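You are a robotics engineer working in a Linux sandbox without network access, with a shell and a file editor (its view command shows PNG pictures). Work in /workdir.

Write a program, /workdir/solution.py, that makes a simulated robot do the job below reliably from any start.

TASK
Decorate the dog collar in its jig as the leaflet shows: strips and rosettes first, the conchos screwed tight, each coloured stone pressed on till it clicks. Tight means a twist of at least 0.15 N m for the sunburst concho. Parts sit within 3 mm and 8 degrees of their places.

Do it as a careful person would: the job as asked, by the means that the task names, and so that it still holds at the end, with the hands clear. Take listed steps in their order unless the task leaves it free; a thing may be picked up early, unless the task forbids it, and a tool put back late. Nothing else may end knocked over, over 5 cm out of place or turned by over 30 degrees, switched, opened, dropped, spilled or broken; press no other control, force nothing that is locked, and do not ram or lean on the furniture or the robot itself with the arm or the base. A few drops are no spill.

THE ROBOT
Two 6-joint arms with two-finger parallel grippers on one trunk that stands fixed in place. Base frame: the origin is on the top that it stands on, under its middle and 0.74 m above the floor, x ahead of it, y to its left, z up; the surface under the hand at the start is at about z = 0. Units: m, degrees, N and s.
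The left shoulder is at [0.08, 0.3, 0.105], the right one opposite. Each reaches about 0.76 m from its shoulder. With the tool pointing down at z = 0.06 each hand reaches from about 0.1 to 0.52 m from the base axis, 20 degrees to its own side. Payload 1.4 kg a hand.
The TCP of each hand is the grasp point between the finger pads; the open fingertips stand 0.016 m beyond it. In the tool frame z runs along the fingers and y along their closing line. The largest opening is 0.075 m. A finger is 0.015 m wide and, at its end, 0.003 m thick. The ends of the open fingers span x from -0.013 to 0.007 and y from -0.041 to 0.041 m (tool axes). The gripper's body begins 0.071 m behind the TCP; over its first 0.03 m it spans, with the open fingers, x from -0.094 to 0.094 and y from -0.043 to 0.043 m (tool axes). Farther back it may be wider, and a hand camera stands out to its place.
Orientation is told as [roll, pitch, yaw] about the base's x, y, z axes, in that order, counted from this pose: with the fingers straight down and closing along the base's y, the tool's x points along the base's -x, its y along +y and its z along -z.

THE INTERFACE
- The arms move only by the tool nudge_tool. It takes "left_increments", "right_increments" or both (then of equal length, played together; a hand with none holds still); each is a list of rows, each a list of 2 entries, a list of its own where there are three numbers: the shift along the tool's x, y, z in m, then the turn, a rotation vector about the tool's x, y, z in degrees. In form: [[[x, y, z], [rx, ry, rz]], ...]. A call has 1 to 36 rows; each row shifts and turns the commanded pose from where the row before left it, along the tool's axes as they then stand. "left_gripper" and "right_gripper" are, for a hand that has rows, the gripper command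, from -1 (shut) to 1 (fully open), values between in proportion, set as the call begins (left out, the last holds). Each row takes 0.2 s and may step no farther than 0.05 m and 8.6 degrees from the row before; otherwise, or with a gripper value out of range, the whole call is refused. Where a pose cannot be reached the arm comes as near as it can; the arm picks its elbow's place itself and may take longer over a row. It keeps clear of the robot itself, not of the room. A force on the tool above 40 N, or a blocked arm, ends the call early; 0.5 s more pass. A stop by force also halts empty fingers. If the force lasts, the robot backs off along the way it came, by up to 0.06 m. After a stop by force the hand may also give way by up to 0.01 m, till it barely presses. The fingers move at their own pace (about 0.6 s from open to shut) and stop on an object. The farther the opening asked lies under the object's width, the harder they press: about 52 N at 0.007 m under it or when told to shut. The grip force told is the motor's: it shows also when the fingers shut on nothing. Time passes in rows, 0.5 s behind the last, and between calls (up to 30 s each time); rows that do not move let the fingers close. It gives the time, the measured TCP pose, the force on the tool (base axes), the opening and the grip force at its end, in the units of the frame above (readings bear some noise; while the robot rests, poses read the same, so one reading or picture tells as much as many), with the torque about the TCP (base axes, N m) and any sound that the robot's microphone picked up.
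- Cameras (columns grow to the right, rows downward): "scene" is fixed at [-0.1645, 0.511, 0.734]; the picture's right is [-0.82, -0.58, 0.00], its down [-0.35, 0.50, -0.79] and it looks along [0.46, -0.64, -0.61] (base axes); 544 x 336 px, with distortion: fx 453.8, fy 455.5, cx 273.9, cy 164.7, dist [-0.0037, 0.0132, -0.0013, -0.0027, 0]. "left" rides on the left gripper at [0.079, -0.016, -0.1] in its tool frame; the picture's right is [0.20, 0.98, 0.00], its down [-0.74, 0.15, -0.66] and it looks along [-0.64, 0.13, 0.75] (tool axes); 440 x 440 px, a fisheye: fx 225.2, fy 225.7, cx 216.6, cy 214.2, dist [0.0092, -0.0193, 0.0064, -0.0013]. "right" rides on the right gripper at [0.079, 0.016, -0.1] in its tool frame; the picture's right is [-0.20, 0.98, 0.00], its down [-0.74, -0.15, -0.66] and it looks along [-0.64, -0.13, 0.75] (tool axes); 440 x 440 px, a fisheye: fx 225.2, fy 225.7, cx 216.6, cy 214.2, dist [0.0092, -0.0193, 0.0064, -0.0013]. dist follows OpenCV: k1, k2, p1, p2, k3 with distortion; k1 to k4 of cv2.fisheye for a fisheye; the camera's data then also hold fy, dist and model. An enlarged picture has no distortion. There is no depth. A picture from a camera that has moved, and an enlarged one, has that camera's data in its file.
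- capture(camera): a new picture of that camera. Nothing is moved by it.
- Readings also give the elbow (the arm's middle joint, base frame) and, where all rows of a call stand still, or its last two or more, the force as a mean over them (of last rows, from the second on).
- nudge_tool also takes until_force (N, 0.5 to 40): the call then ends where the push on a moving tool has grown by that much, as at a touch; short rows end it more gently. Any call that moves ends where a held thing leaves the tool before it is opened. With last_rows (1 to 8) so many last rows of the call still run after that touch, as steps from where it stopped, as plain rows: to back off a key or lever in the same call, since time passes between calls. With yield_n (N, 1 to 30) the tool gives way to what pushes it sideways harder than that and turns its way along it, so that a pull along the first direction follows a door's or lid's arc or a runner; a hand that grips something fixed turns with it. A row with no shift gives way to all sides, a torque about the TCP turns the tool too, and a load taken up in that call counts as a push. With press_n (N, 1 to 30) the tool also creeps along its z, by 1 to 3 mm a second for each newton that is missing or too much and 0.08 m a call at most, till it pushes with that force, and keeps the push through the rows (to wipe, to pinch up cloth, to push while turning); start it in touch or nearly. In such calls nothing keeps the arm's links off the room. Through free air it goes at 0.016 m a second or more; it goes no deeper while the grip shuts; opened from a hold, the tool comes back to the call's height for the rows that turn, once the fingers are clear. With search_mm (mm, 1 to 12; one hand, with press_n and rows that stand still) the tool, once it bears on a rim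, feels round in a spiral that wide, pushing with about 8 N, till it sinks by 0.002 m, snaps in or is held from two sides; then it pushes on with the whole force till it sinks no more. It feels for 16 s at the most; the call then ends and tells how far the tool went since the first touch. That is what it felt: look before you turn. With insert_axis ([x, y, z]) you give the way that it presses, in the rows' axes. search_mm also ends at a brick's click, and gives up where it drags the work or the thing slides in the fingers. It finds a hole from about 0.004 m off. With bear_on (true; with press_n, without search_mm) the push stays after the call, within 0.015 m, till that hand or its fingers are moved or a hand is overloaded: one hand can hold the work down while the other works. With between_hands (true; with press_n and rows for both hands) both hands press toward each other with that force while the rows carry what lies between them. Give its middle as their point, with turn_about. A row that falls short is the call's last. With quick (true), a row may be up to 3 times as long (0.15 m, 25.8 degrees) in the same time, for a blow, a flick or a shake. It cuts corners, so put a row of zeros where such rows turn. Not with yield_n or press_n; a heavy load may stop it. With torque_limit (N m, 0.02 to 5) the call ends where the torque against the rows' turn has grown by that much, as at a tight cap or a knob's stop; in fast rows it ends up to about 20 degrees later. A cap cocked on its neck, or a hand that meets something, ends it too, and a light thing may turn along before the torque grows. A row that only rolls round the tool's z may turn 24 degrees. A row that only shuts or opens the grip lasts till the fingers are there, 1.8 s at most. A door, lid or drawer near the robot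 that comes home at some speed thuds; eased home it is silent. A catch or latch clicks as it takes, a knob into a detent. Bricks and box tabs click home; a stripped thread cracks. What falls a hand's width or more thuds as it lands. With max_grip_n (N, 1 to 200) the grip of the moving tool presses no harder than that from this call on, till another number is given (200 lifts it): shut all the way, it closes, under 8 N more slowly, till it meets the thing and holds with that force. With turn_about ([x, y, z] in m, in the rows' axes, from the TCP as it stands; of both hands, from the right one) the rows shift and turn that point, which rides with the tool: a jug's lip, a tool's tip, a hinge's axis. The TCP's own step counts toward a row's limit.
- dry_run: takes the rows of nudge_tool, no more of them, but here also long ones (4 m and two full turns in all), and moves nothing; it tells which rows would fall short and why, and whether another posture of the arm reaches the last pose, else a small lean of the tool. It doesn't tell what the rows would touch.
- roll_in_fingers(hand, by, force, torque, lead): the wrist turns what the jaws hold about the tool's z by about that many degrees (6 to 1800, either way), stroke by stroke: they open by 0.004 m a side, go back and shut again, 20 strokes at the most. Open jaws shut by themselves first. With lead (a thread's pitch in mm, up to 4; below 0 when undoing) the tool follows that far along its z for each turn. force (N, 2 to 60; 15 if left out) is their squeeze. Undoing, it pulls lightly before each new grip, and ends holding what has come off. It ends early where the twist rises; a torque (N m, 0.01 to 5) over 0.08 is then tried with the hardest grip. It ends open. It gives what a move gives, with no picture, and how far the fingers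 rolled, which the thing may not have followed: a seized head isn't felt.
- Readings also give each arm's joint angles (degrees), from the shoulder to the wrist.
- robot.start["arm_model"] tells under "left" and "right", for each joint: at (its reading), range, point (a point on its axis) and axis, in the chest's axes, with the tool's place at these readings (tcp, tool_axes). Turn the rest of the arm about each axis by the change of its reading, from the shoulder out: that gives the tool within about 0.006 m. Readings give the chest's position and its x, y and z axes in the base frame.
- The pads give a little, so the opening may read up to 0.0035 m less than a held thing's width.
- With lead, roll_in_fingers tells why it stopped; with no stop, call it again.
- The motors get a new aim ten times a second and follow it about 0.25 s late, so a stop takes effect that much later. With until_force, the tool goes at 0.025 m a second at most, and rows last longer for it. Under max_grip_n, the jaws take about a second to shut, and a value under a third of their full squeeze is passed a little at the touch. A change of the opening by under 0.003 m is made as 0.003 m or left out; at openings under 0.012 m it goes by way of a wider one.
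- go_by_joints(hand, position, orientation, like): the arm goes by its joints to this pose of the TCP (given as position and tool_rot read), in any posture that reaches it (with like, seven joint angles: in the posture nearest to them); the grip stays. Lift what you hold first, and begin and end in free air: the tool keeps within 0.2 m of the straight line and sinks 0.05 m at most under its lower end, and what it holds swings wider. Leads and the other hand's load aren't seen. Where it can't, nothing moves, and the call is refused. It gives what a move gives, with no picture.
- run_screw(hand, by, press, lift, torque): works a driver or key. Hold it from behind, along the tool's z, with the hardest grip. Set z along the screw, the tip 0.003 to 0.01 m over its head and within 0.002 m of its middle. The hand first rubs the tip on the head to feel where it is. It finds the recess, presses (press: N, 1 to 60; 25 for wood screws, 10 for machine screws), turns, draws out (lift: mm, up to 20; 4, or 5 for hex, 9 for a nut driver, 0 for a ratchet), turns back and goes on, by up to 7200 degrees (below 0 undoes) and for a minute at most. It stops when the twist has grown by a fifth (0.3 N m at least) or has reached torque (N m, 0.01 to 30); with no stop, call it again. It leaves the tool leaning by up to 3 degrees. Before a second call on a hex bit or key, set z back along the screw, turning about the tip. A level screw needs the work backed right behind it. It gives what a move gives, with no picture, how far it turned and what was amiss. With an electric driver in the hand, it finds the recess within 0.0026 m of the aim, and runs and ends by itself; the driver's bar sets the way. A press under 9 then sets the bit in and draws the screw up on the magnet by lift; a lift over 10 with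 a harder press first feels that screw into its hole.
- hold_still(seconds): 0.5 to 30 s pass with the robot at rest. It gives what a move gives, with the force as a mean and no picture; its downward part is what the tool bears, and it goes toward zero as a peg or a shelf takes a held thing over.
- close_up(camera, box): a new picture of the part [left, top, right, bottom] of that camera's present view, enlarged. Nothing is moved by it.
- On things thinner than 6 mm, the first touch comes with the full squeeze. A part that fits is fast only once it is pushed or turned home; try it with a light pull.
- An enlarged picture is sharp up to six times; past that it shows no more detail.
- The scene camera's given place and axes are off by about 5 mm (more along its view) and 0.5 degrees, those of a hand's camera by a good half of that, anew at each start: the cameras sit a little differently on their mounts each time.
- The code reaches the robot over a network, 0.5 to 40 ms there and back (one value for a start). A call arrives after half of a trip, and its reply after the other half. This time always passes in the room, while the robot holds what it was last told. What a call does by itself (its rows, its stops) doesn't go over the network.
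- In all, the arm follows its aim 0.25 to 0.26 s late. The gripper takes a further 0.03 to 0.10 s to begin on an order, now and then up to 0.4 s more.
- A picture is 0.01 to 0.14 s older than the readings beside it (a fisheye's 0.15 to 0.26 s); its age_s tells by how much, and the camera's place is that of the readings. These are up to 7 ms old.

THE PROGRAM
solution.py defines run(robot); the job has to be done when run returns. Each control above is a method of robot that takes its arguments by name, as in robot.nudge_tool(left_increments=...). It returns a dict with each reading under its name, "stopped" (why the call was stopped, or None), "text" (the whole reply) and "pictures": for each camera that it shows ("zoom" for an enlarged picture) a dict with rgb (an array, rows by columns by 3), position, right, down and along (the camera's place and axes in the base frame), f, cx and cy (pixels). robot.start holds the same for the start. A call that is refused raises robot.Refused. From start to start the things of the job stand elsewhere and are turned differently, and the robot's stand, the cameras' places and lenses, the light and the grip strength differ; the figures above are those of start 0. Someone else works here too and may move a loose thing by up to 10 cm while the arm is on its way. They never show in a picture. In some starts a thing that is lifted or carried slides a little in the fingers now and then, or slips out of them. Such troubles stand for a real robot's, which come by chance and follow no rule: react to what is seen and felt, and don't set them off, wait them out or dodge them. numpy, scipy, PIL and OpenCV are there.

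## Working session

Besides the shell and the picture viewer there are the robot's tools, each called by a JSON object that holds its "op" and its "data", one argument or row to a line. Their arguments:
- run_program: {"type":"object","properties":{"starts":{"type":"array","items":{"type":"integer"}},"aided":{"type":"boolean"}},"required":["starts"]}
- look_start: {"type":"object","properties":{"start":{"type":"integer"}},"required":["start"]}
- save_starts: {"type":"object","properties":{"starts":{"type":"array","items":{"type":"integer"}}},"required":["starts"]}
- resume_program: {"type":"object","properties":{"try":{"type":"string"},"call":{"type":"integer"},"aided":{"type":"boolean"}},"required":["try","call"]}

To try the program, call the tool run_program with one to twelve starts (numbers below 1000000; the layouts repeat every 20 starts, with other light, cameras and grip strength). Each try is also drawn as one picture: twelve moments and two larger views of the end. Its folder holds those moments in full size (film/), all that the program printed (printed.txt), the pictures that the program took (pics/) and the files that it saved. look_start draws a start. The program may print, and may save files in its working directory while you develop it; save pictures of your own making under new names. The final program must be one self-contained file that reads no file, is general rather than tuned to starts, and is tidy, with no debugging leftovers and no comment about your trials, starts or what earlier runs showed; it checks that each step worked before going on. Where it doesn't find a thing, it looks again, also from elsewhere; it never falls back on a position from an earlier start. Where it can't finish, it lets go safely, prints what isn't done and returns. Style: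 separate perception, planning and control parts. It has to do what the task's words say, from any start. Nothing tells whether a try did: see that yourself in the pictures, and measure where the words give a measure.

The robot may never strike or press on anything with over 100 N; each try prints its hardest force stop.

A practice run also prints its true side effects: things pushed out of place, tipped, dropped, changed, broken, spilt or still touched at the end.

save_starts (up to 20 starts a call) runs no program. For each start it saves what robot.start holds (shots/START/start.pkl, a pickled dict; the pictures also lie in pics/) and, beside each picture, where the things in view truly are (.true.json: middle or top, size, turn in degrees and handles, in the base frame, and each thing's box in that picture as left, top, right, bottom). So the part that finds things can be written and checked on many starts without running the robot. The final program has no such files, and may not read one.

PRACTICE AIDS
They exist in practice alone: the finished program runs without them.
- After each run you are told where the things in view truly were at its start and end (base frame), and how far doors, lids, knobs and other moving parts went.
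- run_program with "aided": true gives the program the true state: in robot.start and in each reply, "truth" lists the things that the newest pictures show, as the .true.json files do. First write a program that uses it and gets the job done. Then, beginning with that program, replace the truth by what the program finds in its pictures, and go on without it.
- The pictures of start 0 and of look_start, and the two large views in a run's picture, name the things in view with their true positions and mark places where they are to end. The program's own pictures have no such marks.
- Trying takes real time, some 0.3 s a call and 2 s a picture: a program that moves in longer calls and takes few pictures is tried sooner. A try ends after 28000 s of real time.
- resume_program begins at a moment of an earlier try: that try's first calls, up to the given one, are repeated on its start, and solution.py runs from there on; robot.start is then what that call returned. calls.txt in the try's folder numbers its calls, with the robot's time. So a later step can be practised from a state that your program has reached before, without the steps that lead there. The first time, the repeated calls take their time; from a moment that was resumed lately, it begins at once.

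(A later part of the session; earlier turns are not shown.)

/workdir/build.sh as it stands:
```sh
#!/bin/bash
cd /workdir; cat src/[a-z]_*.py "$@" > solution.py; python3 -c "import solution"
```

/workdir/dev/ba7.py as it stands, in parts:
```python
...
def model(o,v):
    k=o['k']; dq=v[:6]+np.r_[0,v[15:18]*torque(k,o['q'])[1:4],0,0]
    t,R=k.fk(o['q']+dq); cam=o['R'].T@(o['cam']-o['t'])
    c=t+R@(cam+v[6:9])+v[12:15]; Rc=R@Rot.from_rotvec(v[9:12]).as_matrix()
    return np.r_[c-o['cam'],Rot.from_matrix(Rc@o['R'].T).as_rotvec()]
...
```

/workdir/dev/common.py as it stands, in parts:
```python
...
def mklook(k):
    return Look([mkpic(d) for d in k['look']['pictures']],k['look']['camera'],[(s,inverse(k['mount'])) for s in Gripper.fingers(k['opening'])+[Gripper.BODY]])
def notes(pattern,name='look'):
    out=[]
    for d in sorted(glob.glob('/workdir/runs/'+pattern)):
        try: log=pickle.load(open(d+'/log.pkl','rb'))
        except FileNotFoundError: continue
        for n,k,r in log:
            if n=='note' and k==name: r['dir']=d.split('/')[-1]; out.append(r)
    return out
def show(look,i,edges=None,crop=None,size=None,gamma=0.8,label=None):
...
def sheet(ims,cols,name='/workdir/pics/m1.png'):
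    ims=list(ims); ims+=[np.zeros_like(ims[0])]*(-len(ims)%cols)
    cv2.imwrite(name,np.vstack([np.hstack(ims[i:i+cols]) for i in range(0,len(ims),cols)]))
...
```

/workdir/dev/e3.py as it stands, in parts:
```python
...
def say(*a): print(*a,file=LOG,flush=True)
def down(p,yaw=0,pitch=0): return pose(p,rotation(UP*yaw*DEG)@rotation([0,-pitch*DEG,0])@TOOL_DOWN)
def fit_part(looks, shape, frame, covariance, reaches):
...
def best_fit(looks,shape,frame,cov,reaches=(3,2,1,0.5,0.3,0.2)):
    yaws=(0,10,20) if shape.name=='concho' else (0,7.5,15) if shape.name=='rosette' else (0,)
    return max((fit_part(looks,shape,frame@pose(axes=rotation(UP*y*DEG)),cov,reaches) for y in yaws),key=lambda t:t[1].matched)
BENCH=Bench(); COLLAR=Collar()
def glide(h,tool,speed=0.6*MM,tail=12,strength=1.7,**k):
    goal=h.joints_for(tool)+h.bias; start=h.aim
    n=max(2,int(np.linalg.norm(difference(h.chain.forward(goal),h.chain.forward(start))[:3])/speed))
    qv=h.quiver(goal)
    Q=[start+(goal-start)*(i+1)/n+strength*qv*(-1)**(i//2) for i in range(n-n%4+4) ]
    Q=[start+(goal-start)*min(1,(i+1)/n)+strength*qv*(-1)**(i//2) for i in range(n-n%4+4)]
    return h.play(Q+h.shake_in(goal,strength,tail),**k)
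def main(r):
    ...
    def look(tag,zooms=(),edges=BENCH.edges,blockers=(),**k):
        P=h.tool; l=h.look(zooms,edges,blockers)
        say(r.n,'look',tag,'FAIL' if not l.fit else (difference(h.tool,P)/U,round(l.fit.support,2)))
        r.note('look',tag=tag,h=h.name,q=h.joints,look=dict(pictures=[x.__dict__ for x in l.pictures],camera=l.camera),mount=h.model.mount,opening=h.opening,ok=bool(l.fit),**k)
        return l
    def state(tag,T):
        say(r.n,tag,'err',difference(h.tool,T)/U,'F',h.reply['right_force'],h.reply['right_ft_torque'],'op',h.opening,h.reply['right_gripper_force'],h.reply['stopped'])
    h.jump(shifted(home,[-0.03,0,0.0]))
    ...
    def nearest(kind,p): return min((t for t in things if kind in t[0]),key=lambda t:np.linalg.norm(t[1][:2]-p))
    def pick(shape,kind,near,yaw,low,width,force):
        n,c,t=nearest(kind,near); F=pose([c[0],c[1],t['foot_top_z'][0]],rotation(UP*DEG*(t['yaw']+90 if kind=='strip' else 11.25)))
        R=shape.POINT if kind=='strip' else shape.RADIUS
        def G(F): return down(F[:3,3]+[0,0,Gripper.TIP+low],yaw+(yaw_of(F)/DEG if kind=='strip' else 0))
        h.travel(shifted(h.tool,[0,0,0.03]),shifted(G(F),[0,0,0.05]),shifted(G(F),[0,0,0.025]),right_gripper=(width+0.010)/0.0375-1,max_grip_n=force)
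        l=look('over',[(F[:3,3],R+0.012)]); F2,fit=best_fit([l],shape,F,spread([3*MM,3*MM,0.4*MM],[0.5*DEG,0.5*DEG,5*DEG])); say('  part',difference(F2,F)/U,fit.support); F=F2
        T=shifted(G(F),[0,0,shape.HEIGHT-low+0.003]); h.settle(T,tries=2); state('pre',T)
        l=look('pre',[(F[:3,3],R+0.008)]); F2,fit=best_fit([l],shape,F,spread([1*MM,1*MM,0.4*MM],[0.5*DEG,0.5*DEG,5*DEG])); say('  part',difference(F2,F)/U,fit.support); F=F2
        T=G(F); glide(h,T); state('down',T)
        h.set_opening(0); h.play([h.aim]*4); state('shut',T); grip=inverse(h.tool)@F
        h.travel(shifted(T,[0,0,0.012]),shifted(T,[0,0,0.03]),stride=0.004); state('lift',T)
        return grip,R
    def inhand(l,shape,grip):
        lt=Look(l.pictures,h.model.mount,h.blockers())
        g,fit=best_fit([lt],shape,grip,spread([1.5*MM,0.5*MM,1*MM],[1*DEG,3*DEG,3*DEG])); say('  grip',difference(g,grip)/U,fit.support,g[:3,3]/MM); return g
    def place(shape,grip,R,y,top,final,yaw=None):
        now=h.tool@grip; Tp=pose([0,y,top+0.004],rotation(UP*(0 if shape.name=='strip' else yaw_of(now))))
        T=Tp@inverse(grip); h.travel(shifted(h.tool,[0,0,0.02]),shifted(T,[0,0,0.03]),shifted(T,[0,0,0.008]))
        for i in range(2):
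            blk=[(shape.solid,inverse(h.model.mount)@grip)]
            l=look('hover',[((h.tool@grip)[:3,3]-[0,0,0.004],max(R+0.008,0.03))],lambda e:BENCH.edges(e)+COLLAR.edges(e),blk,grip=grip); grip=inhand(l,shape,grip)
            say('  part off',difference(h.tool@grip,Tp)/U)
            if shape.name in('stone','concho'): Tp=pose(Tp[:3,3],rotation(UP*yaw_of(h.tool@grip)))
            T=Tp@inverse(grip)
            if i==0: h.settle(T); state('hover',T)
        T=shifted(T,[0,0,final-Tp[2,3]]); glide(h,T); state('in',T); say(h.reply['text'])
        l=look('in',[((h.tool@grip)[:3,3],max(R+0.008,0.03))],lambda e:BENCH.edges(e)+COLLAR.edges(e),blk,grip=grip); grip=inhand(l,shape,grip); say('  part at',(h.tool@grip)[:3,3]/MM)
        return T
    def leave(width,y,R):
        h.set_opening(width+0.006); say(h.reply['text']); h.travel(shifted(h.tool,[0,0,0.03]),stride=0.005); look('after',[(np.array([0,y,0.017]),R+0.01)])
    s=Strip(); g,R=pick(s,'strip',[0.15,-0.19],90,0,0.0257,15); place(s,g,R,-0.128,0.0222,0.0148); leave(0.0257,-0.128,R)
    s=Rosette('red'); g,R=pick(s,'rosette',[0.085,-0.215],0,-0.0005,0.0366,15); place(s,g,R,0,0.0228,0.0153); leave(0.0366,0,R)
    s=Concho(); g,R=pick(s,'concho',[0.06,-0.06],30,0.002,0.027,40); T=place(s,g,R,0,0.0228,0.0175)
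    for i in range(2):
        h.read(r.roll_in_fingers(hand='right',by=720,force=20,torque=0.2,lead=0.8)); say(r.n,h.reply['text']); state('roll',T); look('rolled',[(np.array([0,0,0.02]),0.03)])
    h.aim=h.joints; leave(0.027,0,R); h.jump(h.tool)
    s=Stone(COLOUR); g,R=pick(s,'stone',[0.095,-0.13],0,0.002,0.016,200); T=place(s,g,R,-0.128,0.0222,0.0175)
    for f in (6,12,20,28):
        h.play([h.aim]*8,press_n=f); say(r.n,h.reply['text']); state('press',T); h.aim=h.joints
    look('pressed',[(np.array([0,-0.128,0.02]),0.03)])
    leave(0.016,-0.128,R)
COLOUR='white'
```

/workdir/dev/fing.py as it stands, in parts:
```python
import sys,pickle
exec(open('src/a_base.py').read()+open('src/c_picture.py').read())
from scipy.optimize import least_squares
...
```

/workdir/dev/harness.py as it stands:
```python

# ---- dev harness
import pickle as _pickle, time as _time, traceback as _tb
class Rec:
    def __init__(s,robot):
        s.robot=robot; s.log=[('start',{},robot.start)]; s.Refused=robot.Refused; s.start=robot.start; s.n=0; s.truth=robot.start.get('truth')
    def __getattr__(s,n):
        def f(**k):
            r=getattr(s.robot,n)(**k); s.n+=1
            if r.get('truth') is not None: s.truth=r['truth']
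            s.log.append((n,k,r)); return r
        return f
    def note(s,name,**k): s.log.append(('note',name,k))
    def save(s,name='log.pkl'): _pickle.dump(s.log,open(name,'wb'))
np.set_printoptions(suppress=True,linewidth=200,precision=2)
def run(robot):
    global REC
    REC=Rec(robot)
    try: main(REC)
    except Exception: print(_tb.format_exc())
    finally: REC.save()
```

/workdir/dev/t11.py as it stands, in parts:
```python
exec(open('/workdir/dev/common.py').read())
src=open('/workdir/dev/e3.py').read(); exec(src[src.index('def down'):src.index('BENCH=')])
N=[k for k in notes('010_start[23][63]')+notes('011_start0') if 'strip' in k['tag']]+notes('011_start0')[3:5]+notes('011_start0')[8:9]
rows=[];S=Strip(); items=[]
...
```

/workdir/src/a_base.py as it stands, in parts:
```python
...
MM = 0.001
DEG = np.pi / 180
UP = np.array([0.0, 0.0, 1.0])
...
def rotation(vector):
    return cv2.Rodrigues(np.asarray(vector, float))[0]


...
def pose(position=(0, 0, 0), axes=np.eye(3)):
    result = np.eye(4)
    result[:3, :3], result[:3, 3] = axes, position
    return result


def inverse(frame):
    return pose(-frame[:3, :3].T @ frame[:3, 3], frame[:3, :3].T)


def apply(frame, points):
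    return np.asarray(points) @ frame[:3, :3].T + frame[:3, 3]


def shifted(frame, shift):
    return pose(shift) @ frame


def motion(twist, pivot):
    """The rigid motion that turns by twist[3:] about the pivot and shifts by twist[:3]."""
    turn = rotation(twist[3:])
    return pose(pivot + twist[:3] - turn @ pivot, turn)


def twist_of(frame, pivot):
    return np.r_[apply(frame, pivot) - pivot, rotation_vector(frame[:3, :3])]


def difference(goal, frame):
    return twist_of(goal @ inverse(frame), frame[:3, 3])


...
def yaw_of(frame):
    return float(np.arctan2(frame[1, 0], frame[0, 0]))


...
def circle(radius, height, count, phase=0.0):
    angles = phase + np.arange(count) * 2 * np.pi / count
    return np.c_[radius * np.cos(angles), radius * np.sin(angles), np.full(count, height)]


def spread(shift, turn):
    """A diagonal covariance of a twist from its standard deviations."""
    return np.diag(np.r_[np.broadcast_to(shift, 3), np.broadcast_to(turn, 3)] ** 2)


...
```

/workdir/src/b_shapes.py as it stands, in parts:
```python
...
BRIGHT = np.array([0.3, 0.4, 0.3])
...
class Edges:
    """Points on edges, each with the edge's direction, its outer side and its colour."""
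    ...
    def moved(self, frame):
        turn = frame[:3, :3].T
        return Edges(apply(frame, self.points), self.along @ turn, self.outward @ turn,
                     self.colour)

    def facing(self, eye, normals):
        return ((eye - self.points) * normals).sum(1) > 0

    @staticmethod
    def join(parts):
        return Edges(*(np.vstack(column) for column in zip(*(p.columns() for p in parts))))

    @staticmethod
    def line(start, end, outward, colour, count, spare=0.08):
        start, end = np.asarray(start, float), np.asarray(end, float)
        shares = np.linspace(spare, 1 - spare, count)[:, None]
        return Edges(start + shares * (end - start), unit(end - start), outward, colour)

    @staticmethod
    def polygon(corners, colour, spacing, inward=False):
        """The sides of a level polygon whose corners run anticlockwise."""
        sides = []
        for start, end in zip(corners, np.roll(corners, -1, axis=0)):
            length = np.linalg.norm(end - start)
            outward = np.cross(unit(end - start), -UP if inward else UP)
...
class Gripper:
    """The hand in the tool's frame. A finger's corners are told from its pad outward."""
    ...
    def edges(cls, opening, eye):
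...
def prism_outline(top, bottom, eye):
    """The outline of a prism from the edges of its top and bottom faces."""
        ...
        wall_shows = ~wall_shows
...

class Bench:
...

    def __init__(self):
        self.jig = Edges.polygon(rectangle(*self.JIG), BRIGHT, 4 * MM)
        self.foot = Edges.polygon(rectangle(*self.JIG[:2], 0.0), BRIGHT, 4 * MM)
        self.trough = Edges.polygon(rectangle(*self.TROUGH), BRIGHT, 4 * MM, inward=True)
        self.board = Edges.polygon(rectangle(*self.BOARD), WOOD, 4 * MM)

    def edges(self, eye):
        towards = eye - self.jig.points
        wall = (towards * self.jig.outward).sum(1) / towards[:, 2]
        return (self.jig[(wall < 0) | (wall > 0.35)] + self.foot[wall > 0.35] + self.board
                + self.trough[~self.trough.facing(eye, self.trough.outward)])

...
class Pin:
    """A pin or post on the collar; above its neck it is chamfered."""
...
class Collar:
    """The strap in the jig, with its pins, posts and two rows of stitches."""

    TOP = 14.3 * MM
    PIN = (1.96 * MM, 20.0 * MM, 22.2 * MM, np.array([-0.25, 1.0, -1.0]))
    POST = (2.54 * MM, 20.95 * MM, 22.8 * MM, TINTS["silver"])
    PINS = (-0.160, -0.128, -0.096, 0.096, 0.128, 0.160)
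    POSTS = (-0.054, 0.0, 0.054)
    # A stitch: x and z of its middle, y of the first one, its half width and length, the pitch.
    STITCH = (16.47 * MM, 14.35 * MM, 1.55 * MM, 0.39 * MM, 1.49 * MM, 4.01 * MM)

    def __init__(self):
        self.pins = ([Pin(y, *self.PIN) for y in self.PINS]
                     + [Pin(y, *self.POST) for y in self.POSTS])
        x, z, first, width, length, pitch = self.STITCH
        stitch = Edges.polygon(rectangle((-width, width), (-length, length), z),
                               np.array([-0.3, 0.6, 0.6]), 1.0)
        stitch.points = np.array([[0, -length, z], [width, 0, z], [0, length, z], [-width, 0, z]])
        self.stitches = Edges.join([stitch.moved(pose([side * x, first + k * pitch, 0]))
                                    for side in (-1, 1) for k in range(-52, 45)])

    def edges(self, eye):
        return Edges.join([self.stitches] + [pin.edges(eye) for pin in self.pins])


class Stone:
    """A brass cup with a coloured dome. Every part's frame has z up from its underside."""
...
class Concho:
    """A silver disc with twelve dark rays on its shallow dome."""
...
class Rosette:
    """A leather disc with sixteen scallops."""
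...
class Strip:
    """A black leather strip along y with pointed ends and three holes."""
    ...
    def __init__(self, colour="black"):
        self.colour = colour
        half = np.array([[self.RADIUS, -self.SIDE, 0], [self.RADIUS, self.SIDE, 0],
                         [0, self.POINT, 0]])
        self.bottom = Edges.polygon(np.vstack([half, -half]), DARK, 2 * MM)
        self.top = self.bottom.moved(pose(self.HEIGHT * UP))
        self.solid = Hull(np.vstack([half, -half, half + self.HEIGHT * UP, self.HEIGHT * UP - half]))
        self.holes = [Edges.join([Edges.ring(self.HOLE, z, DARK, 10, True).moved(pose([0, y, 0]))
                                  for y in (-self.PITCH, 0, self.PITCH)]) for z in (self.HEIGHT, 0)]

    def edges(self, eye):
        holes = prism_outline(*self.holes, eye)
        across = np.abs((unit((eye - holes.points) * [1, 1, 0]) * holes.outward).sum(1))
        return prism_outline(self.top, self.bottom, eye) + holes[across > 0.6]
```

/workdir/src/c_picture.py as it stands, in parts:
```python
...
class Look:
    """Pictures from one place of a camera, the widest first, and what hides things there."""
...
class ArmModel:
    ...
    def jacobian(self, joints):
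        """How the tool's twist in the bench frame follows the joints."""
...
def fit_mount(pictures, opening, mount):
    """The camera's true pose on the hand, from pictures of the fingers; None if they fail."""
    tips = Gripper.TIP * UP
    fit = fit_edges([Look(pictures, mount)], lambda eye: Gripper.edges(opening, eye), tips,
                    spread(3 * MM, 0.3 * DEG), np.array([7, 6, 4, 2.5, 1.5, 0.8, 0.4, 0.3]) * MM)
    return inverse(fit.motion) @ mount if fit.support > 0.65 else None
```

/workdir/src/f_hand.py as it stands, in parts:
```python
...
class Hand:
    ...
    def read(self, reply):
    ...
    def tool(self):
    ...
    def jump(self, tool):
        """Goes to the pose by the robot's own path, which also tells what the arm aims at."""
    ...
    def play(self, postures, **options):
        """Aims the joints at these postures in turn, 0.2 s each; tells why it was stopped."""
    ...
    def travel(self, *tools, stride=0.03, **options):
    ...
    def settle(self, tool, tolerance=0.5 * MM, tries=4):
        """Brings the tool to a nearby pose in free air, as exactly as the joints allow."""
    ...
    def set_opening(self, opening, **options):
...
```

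View /workdir/pics/m1.png

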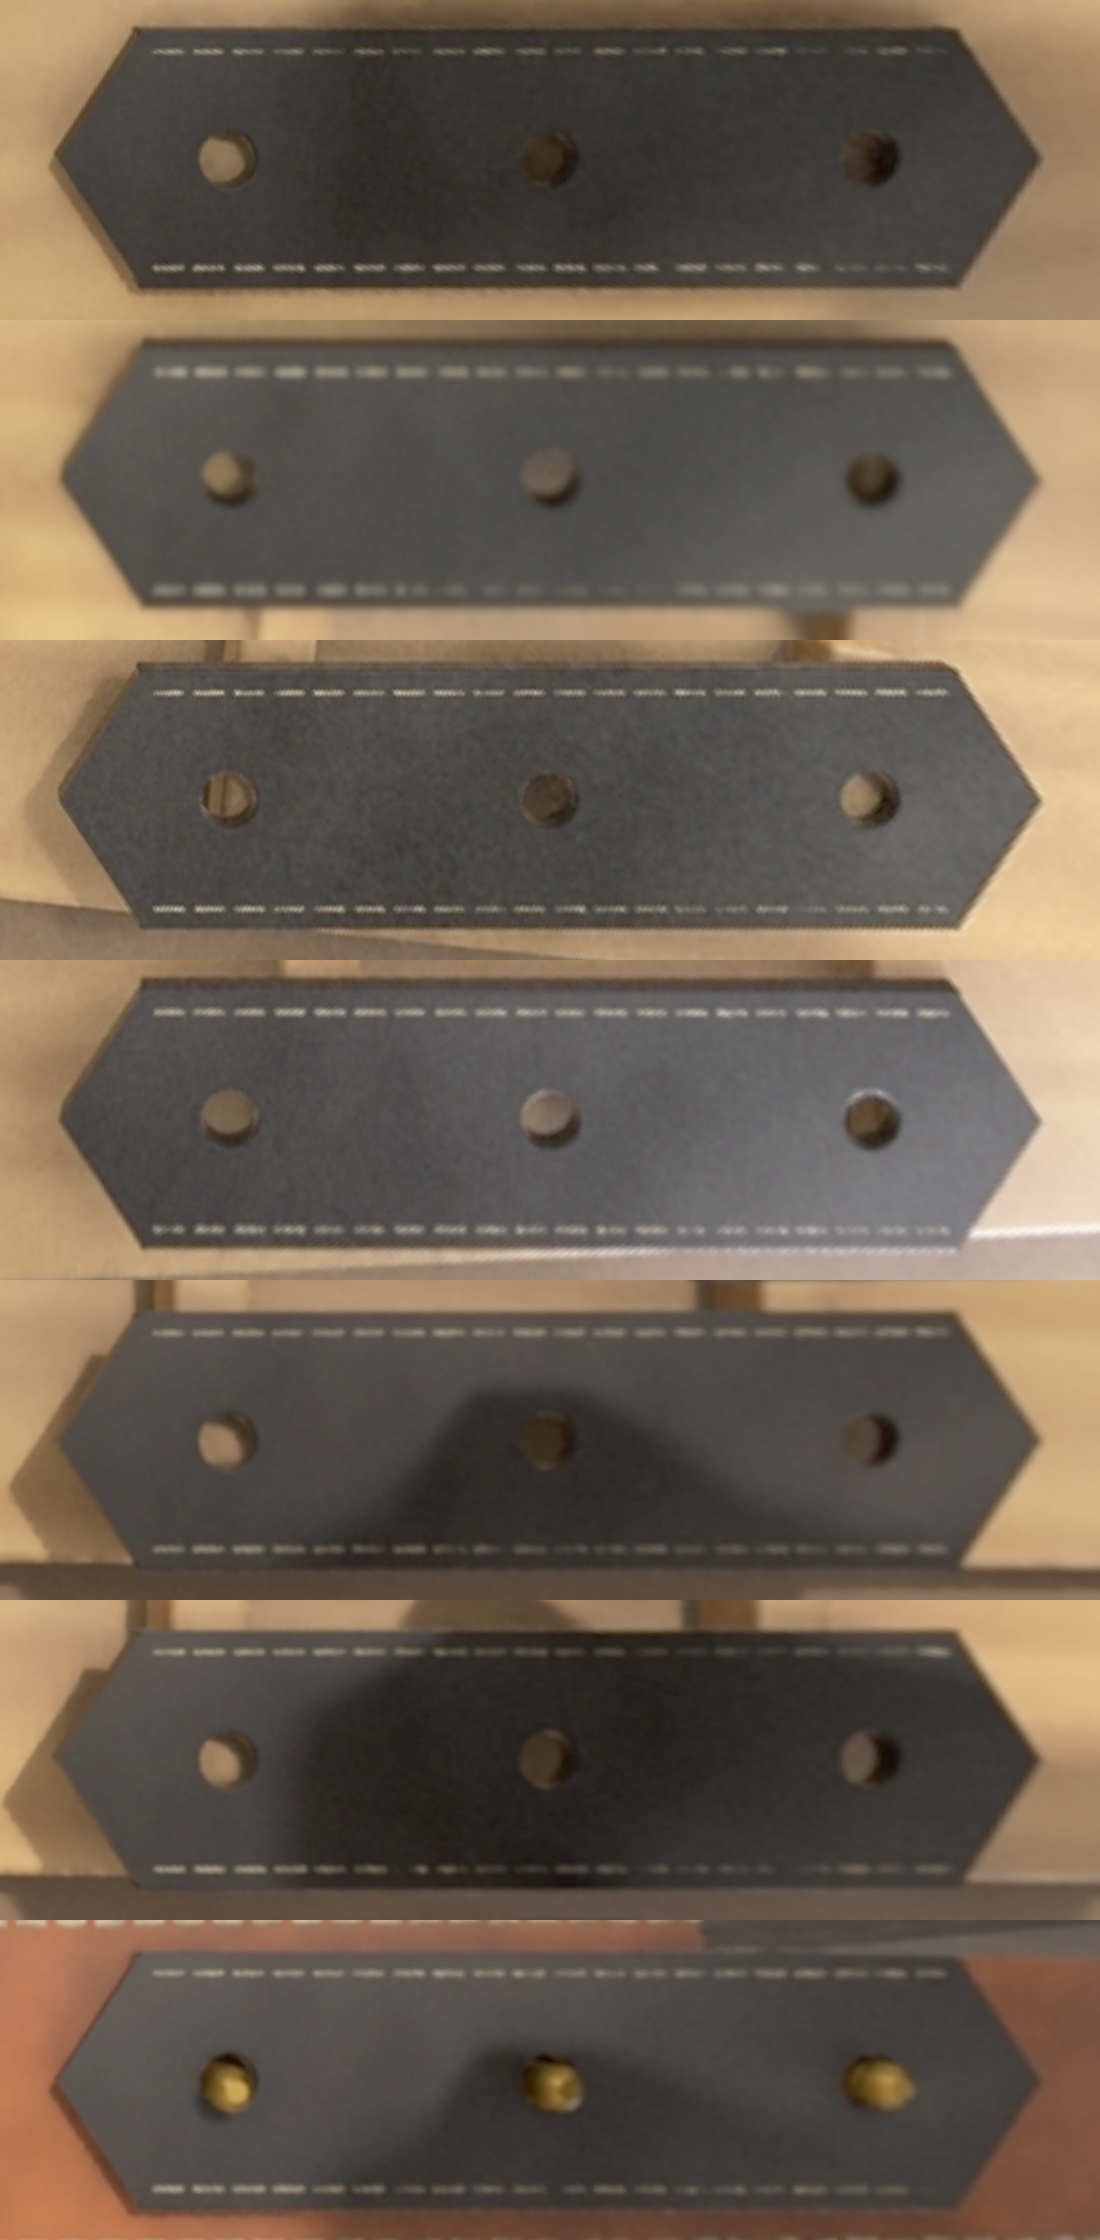

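```bash
cd /workdir; python3 - <<'E'
import re
s=open('src/b_shapes.py').read()
s=s.replace('''    @staticmethod
    def flanks(''','''    @staticmethod
    def seams(x, ys, z, width, length, colour):
        """Two rows of stitches along y; the width and length are half those of a stitch."""
        outward = circle(1.0, 0.0, 4)
        stitch = Edges(outward * [width, length, 0], np.cross(UP, outward), outward, colour)
        return Edges.join([stitch.moved(pose([side * x, y, z])) for side in (-1, 1) for y in ys])

    @staticmethod
    def flanks(''')
a=s.index("    # A stitch: x and z"); b=s.index("    def edges(self, eye):\n        return Edges.join([self.stitches]")
s=s[:a]+'''
    def __init__(self):
        self.pins = ([Pin(y, *self.PIN) for y in self.PINS]
                     + [Pin(y, *self.POST) for y in self.POSTS])
        self.stitches = Edges.seams(16.47 * MM, (1.55 + 4.01 * np.arange(-52, 45)) * MM, 14.35 * MM,
                                    0.39 * MM, 1.49 * MM, np.array([-0.3, 0.6, 0.6]))

'''+s[b:]
s=s.replace('''                                  for y in (-self.PITCH, 0, self.PITCH)]) for z in (self.HEIGHT, 0)]
''','''                                  for y in (-self.PITCH, 0, self.PITCH)]) for z in (self.HEIGHT, 0)]
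        self.stitches = Edges.seams(10.8 * MM, 4.01 * MM * np.arange(-9.5, 10), self.HEIGHT,
                                    0.39 * MM, 1.49 * MM, 2 * BRIGHT)
''')
s=s.replace("return prism_outline(self.top, self.bottom, eye) + holes[across > 0.6]","return prism_outline(self.top, self.bottom, eye) + holes[across > 0.6] + self.stitches")
open('src/b_shapes.py','w').write(s)
s=open('src/c_picture.py').read()
s=s.replace("fit.support > 0.65 else None","fit.support > 0.5 else None")
open('src/c_picture.py','w').write(s)
E
cat > dev/t12.py <<'E'
exec(open('/workdir/dev/common.py').read())
src=open('/workdir/dev/e3.py').read(); exec(src[src.index('def down'):src.index('BENCH=')])
N=notes('011_start0'); S=Strip(); ims=[]
for k in N[5:8]:
    m=inverse(motion(np.array([-3.95,2.04,2.11,0.17,0.31,-0.24])*U,Gripper.TIP*UP))@k['mount']; k['mount']=m
    l=mklook(k); lt=Look(l.pictures,m,l.blockers); g0=pose([4*MM,0,15*MM],N[5]['grip'][:3,:3])
    for cov in (spread([2*MM,0.5*MM,1*MM],[1*DEG,3*DEG,3*DEG]),):
      for re in ((3,2,1,0.5,0.3,0.2),(5,3,2,1,0.5,0.3,0.2)):
        g,fit=best_fit([lt],S,g0,cov,re); print(difference(g,g0)/U,fit.support,fit.in_view,(l.camera@inverse(m)@g)[:3,3]/MM)
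    ims.append(show(lt,1,S.edges(apply(inverse(g),lt.eye)).moved(g),size=600,gamma=0.6))
sheet(ims,3)
E
python3 dev/t12.py
```

```text
[ 0.18  0.03 -1.3  -0.28 -0.16  0.15] 0.792156862745098 255 [  -1.76 -126.86   38.59]
[ 0.18  0.03 -1.3  -0.28 -0.16  0.15] 0.792156862745098 255 [  -1.76 -126.86   38.58]
[ 0.26  0.02 -1.4  -0.21 -0.06  0.17] 0.7647058823529411 255 [  -1.14 -128.4    28.42]
[ 0.26  0.02 -1.4  -0.21 -0.06  0.17] 0.7647058823529411 255 [  -1.14 -128.4    28.42]
[ 0.21  0.03 -1.19 -0.17 -4.64  0.28] 0.7294117647058823 255 [   1.21 -127.23   20.8 ]
[ 0.21  0.03 -1.19 -0.17 -4.64  0.28] 0.7294117647058823 255 [   1.21 -127.23   20.8 ]
```

View /workdir/pics/m1.png

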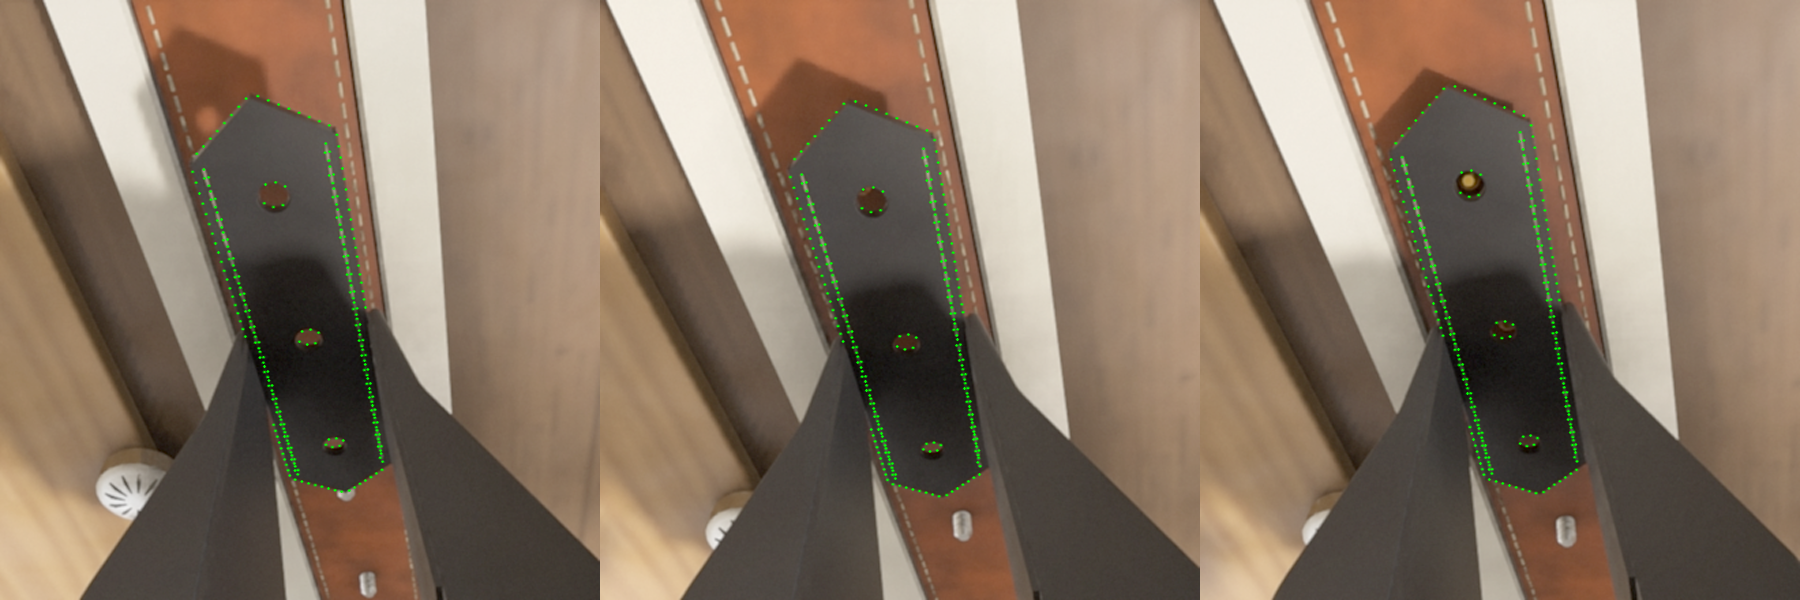

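```bash
cd /workdir; python3 - <<'E'
s=open('dev/e3.py').read()
a=s.index("    def pick("); 
head=s[:a]
head=head.replace("h.reply['stopped'])","h.reply['stopped'],extra())").replace("    def state(","""    def extra():
        return {k:v for k,v in h.reply.items() if not k.startswith(('left_','right_','chest','right joints')) and k not in('text','stopped','pictures','truth')}
    def state(""")
body='''
    def pick(shape,kind,near,yaw,low,width,force):
        n,c,t=nearest(kind,near); F=pose([c[0],c[1],t['foot_top_z'][0]],rotation(UP*DEG*(t['yaw']+90 if kind=='strip' else 11.25)))
        R=shape.POINT if kind=='strip' else shape.RADIUS
        def G(F): return down(F[:3,3]+[0,0,Gripper.TIP+low],yaw+(yaw_of(F)/DEG if kind=='strip' else 0))
        for i in range(2):
            h.travel(shifted(h.tool,[0,0,0.03]),shifted(G(F),[0,0,0.05]),shifted(G(F),[0,0,0.025]),right_gripper=(width+0.010)/0.0375-1,max_grip_n=force)
            l=look('over',[(F[:3,3],R+0.012)])
            t=min((t for t in r.truth if kind in t['name']),key=lambda t:np.linalg.norm(t['centre']-org-F[:3,3])); c=t['centre']-org
            if np.linalg.norm((c-F[:3,3])[:2])<0.004: break
            F=pose([c[0],c[1],t['foot_top_z'][0]])
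        if kind=='stone': shape=max((Stone(c) for c in('red','white','blue')),key=lambda s:best_fit([l],s,F,spread([3*MM,3*MM,0.4*MM],[0.5*DEG,0.5*DEG,5*DEG]))[1].matched)
        F2,fit=best_fit([l],shape,F,spread([3*MM,3*MM,0.4*MM],[0.5*DEG,0.5*DEG,5*DEG])); say('  part',difference(F2,F)/U,fit.support); F=F2
        T=shifted(G(F),[0,0,shape.HEIGHT-low+0.003]); h.settle(T,tries=2); state('pre',T)
        l=look('pre',[(F[:3,3],R+0.008)]); F2,fit=best_fit([l],shape,F,spread([1*MM,1*MM,0.4*MM],[0.5*DEG,0.5*DEG,5*DEG])); say('  part',difference(F2,F)/U,fit.support); F=F2
        T=G(F); glide(h,shifted(T,[0,0,-0.0007])); state('down',T)
        h.set_opening(0); h.play([h.aim]*4); state('shut',T); grip=inverse(h.tool)@F
        h.travel(shifted(T,[0,0,0.012]),shifted(T,[0,0,0.03]),stride=0.004); state('lift',T)
        return shape,grip,R
'''+s[s.index("    def inhand("):s.index("    def leave(")].replace("; say(h.reply['text'])","").replace("        return T\n","        return T,grip\n")+'''
    def leave(width,y,R):
        h.set_opening(width+0.006); h.travel(shifted(h.tool,[0,0,0.03]),stride=0.005); return look('after',[(np.array([0,y,0.017]),R+0.01)])
    s,g,R=pick(Rosette('red'),'rosette',[0.085,-0.215],0,-0.0005,0.0366,15); place(s,g,R,0,0.0228,0.0153); leave(0.0366,0,R)
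    def flat(kind):
        c=[t for t in things if kind in t[0] and t[2]['tilt']<2 and 0.075<t[1][0]<0.13 or kind in t[0] and t[2]['tilt']<2 and t[1][1]<-0.3 and t[1][0]<0.15]
        return min(c,key=lambda t:np.linalg.norm(t[1][:2]+org[:2]-[0.2,-0.25]))[1][:2]
    s,g,R=pick(Concho(),'concho',flat('concho'),30,0.003,0.027,40); T,g=place(s,g,R,0,0.0228,0.0170)
    part=h.tool@g; base=h.aim.copy(); say('J',base/DEG)
    def spin(to,step=20*DEG,**k):
        n=int(abs(to-h.aim[5])/step)+1; Q=[np.r_[h.aim[:5],a] for a in np.linspace(h.aim[5],to,n+1)[1:]]
        return h.play(Q+[Q[-1]],**k)
    sense=np.sign(h.model.jacobian(h.joints)[5,5])*-1; say('clockwise sense',sense)
    def see(tag):
        nonlocal part
        l=look(tag,[(np.array([0,0,0.02]),0.03)],lambda e:BENCH.edges(e)+COLLAR.stitches)
        part,fit=best_fit([l],s,pose([0,0,part[2,3]]),spread([0.2*MM,0.2*MM,1.5*MM],[1*DEG,1*DEG,8*DEG])); say('  concho',twist_of(part,np.zeros(3))/U,round(fit.support,2),'tool',h.tool[:3,3]/MM)
    tight=False
    for stroke in range(7):
        for a in np.arange(h.aim[5]*sense/DEG+30,101,30):
            spin(sense*a*DEG,10*DEG); lag=(h.aim-h.joints)/DEG; tz=h.reply['right_ft_torque'][2]
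            say('   turn',round(a),'lag',lag,'F',h.reply['right_force'],h.reply['right_ft_torque'],h.opening,extra())
            if lag[5]*sense>1.8: tight=True; break
        h.set_opening(0.036); see('stroke')
        if tight: break
        spin(-sense*100*DEG); see('back')
        T=h.tool.copy(); T[:3,3]=[0,0,part[2,3]+0.019]; h.settle(T,tries=1); h.set_opening(0,max_grip_n=14); h.play([h.aim]*3)
    leave(0.027,0,R); h.jump(h.tool)
    s,g,R=pick(Strip(),'strip',[0.15,-0.19],90,0,0.0257,15); place(s,g,R,-0.128,0.0222,0.0148); leave(0.0257,-0.128,R)
    s,g,R=pick(Stone('red'),'stone',flat('stone'),0,0.002,0.016,200); T,g=place(s,g,R,-0.128,0.0222,0.0175)
    base=h.aim.copy()
    for f in (4,8,12,16,20,25,30,36):
        h.play([base+h.model.jacobian(h.joints).T@np.r_[0,0,-f,0,0,0]/h.STIFFNESS]*3); state('press %d'%f,T)
        if f in(8,20,36):
            l=look('pressed',[(np.array([0,-0.128,0.02]),0.03)],lambda e:BENCH.edges(e)+COLLAR.stitches); g=inhand(l,s,g); say('  part at',(h.tool@g)[:3,3]/MM)
    h.play([base]*3); state('relax',T)
    leave(0.016,-0.128,R)
'''
open('dev/e4.py','w').write(head+body)
E
./build.sh dev/e4.py dev/harness.py; awk '/^-- (0|8|10|2)$/,/others/' truth20.txt | grep -v rosette | cut -c1-80
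```

```text
-- 0
   leather overlay strip (0.34, 0.042, 0.018) -87.0 0 [0.016, 0.019] 
   leather overlay strip (0.346, -0.282, 0.018) -90.0 0 [0.016, 0.019] 
   stone stud (0.285, -0.231, 0.014) -171.0 0 [0.008, 0.02] 
   stone stud (0.309, -0.374, 0.006) -79.0 0 [0.0, 0.012] 
   stone stud (0.315, 0.143, 0.01) 160.0 38 [-0.002, 0.021] 
   stone stud (0.384, -0.301, 0.006) -111.0 0 [0.0, 0.012] 
   stone stud (0.39, -0.012, 0.006) 142.0 0 [0.0, 0.012] 
   stone stud (0.398, -0.194, 0.006) -45.0 0 [0.0, 0.012] 
   sunburst concho (0.235, -0.425, 0.005) -144.0 0 [0.0, 0.011] 
   sunburst concho (0.255, -0.162, 0.013) 159.0 0 [0.008, 0.019] 
   sunburst concho (0.257, 0.239, 0.005) 98.0 0 [0.0, 0.011] 
   others [('knurled pommel nut', (0.315, 0.305, 0.011)), ('steel butt ring', (0
-- 2
   leather overlay strip (0.379, -0.234, 0.018) -83.0 0 [0.016, 0.019] 
   leather overlay strip (0.383, 0.051, 0.014) -82.0 6 [0.008, 0.021] 
   stone stud (0.289, -0.219, 0.006) 2.0 0 [0.0, 0.012] 
   stone stud (0.344, -0.339, 0.006) 151.0 0 [0.0, 0.012] 
   stone stud (0.36, -0.031, 0.014) -167.0 0 [0.008, 0.02] 
   stone stud (0.445, -0.225, 0.006) -60.0 0 [0.0, 0.012] 
   stone stud (0.453, 0.016, 0.006) -134.0 0 [0.0, 0.012] 
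   stone stud (0.46, 0.156, 0.006) 47.0 0 [0.0, 0.012] 
   sunburst concho (0.333, 0.258, 0.005) -148.0 0 [0.0, 0.011] 
   sunburst concho (0.336, -0.14, 0.013) -87.0 0 [0.008, 0.019] 
   sunburst concho (0.341, -0.075, 0.013) -30.0 0 [0.008, 0.019] 
   others [('knurled pommel nut', (0.365, 0.355, 0.011)), ('leather handle ring'
-- 8
   leather overlay strip (0.337, -0.283, 0.018) -87.0 0 [0.016, 0.019] 
   leather overlay strip (0.337, 0.062, 0.018) -86.0 0 [0.016, 0.019] 
   stone stud (0.236, -0.118, 0.006) 113.0 0 [0.0, 0.012] 
   stone stud (0.296, -0.188, 0.014) 171.0 0 [0.008, 0.02] 
   stone stud (0.315, -0.11, 0.014) -177.0 0 [0.008, 0.02] 
   stone stud (0.392, -0.126, 0.006) -86.0 0 [0.0, 0.012] 
   stone stud (0.404, 0.016, 0.006) -138.0 0 [0.0, 0.012] 
   stone stud (0.407, -0.067, 0.006) 59.0 0 [0.0, 0.012] 
   sunburst concho (0.137, 0.187, 0.005) -102.0 0 [0.0, 0.011] 
   sunburst concho (0.295, -0.43, 0.005) -9.0 0 [0.0, 0.011] 
   sunburst concho (0.398, -0.281, 0.005) 53.0 0 [0.0, 0.011] 
   others [('knurled pommel nut', (0.315, 0.305, 0.011)), ('steel butt ring', (0
-- 10
   leather overlay strip (0.328, -0.201, 0.01) -91.0 0 [0.008, 0.011] 
   leather overlay strip (0.336, 0.057, 0.018) -86.0 0 [0.016, 0.019] 
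   stone stud (0.124, -0.036, 0.006) -65.0 0 [0.0, 0.012] 
   stone stud (0.301, 0.205, 0.006) -89.0 0 [0.0, 0.012] 
   stone stud (0.377, 0.046, 0.006) 93.0 0 [0.0, 0.012] 
   stone stud (0.397, -0.031, 0.006) 61.0 0 [0.0, 0.012] 
   stone stud (0.408, -0.116, 0.006) -77.0 0 [0.0, 0.012] 
   stone stud (0.412, -0.308, 0.006) -39.0 0 [0.0, 0.012] 
   sunburst concho (0.261, -0.099, 0.013) 128.0 0 [0.008, 0.019] 
   sunburst concho (0.276, -0.23, 0.013) -105.0 0 [0.008, 0.019] 
   others [('knurled pommel nut', (0.315, 0.305, 0.011)), ('leather handle ring'
```

{"op": "run_program", "data": {
  "starts": [20,2],
  "aided": true
}}

```text
start 20: the program ran to its end; ended at 167 s after 67 calls; force stops 0; side effects: none; picture: runs/012_start20/film.png
truly, at the start (base frame, m): leather overlay strip middle [0.34, 0.042, 0.018], turned -87.0 degrees; leather overlay strip middle [0.346, -0.282, 0.018], turned -90.0 degrees; leather rosette middle [0.275, -0.025, 0.018], turned -90.0 degrees; leather rosette middle [0.275, -0.315, 0.018], turned -90.0 degrees; leather rosette middle [0.275, 0.095, 0.018], turned -90.0 degrees; sunburst concho middle [0.257, 0.239, 0.005], turned 98.0 degrees; sunburst concho middle [0.235, -0.425, 0.005], turned -144.0 degrees; sunburst concho middle [0.255, -0.162, 0.013], turned 159.0 degrees; stone stud middle [0.309, -0.374, 0.006], turned -79.0 degrees; stone stud middle [0.384, -0.301, 0.006], turned -111.0 degrees; stone stud middle [0.285, -0.231, 0.014], turned -171.0 degrees; stone stud middle [0.398, -0.194, 0.006], turned -45.0 degrees; stone stud middle [0.39, -0.012, 0.006], turned 142.0 degrees; stone stud middle [0.315, 0.143, 0.01], turned 160.0 degrees; knurled pommel nut middle [0.315,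 0.305, 0.011], turned 90.0 degrees; steel butt ring middle [0.32, 0.38, 0.005], turned -90.0 degrees
truly, at the end (base frame, m): leather overlay strip middle [0.34, 0.042, 0.018], turned -87.0 degrees; leather overlay strip middle [0.346, -0.282, 0.018], turned -90.0 degrees; leather rosette middle [0.275, -0.025, 0.018], turned -90.0 degrees; leather rosette middle [0.19, -0.1, 0.015], turned -112.0 degrees; leather rosette middle [0.275, 0.095, 0.018], turned -90.0 degrees; sunburst concho middle [0.257, 0.239, 0.005], turned 98.0 degrees; sunburst concho middle [0.19, -0.072, 0.021], turned 157.0 degrees; sunburst concho middle [0.255, -0.162, 0.013], turned 159.0 degrees; stone stud middle [0.309, -0.374, 0.006], turned -79.0 degrees; stone stud middle [0.285, -0.231, 0.014], turned -171.0 degrees; stone stud middle [0.39, -0.012, 0.006], turned 142.0 degrees; stone stud middle [0.315, 0.143, 0.01], turned 160.0 degrees; dog collar middle [0.19, -0.113, 0.015], turned -90.0 degrees; knurled pommel nut middle [0.315, 0.305, 0.011], turned 90.0 degrees; steel butt ring middle [0.32, 0.38, 0.005], turned -90.0 degrees; leather handle ring middle [0.24, 0.325, 0.007], turned -90.0 degrees
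Traceback (most recent call last):
  File "solution.py", line 1160, in run
    try: main(REC)
         ~~~~^^^^^
  File "solution.py", line 1130, in main
    spin(-sense*100*DEG); see('back')
    ~~~~^^^^^^^^^^^^^^^^
  File "solution.py", line 1116, in spin
    return h.play(Q+[Q[-1]],**k)
           ~~~~~~^^^^^^^^^^^^^^^
  File "solution.py", line 942, in play
    self.read(self.robot.nudge_tool(**{self.name + "_increments": rows}, **options))
              ~~~~~~~~~~~~~~~~~~~~~^^^^^^^^^^^^^^^^^^^^^^^^^^^^^^^^^^^^^^^^^^^^^^^^
  File "solution.py", line 1150, in f
    r=getattr(s.robot,n)(**k); s.n+=1
Refused: row 1 steps farther than a row can; nothing moved

start 2: the program ran to its end; ended at 131 s after 63 calls; force stops 0; side effects: collar strap is still touched; picture: runs/012_start2/film.png
truly, at the start (base frame, m): leather overlay strip middle [0.383, 0.051, 0.014], turned -82.0 degrees; leather overlay strip middle [0.379, -0.234, 0.018], turned -83.0 degrees; leather rosette middle [0.325, 0.025, 0.018], turned -90.0 degrees; leather rosette middle [0.325, -0.265, 0.018], turned -90.0 degrees; leather rosette middle [0.325, 0.145, 0.018], turned -90.0 degrees; sunburst concho middle [0.333, 0.258, 0.005], turned -148.0 degrees; sunburst concho middle [0.341, -0.075, 0.013], turned -30.0 degrees; sunburst concho middle [0.336, -0.14, 0.013], turned -87.0 degrees; stone stud middle [0.289, -0.219, 0.006], turned 2.0 degrees; stone stud middle [0.36, -0.031, 0.014], turned -167.0 degrees; stone stud middle [0.453, 0.016, 0.006], turned -134.0 degrees; stone stud middle [0.46, 0.156, 0.006], turned 47.0 degrees; stone stud middle [0.445, -0.225, 0.006], turned -60.0 degrees; stone stud middle [0.344, -0.339, 0.006], turned 151.0 degrees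; knurled pommel nut middle [0.365, 0.355, 0.011], turned 90.0 degrees; leather handle ring middle [0.29, 0.375, 0.007], turned -90.0 degrees
truly, at the end (base frame, m): leather overlay strip middle [0.383, 0.051, 0.014], turned -82.0 degrees; leather overlay strip middle [0.379, -0.234, 0.018], turned -83.0 degrees; leather rosette middle [0.325, 0.025, 0.018], turned -90.0 degrees; leather rosette middle [0.234, -0.014, 0.016], turned -146.0 degrees; leather rosette middle [0.325, 0.145, 0.018], turned -90.0 degrees; sunburst concho middle [0.333, 0.258, 0.005], turned -148.0 degrees; sunburst concho middle [0.341, -0.075, 0.013], turned -30.0 degrees; sunburst concho middle [0.235, -0.016, 0.023], turned -146.0 degrees; stone stud middle [0.36, -0.031, 0.014], turned -167.0 degrees; stone stud middle [0.453, 0.016, 0.006], turned -134.0 degrees; stone stud middle [0.46, 0.156, 0.006], turned 47.0 degrees; stone stud middle [0.445, -0.225, 0.006], turned -60.0 degrees; stone stud middle [0.344, -0.339, 0.006], turned 151.0 degrees; dog collar middle [0.241, -0.061, 0.015], turned -90.0 degrees; knurled pommel nut middle [0.365, 0.355, 0.011], turned 90.0 degrees; leather handle ring middle [0.29, 0.375, 0.007], turned -90.0 degrees
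Traceback (most recent call last):
  File "solution.py", line 1160, in run
    try: main(REC)
         ~~~~^^^^^
  File "solution.py", line 1130, in main
    spin(-sense*100*DEG); see('back')
    ~~~~^^^^^^^^^^^^^^^^
  File "solution.py", line 1116, in spin
    return h.play(Q+[Q[-1]],**k)
           ~~~~~~^^^^^^^^^^^^^^^
  File "solution.py", line 942, in play
    self.read(self.robot.nudge_tool(**{self.name + "_increments": rows}, **options))
              ~~~~~~~~~~~~~~~~~~~~~^^^^^^^^^^^^^^^^^^^^^^^^^^^^^^^^^^^^^^^^^^^^^^^^
  File "solution.py", line 1150, in f
    r=getattr(s.robot,n)(**k); s.n+=1
Refused: row 1 steps farther than a row can; nothing moved
```

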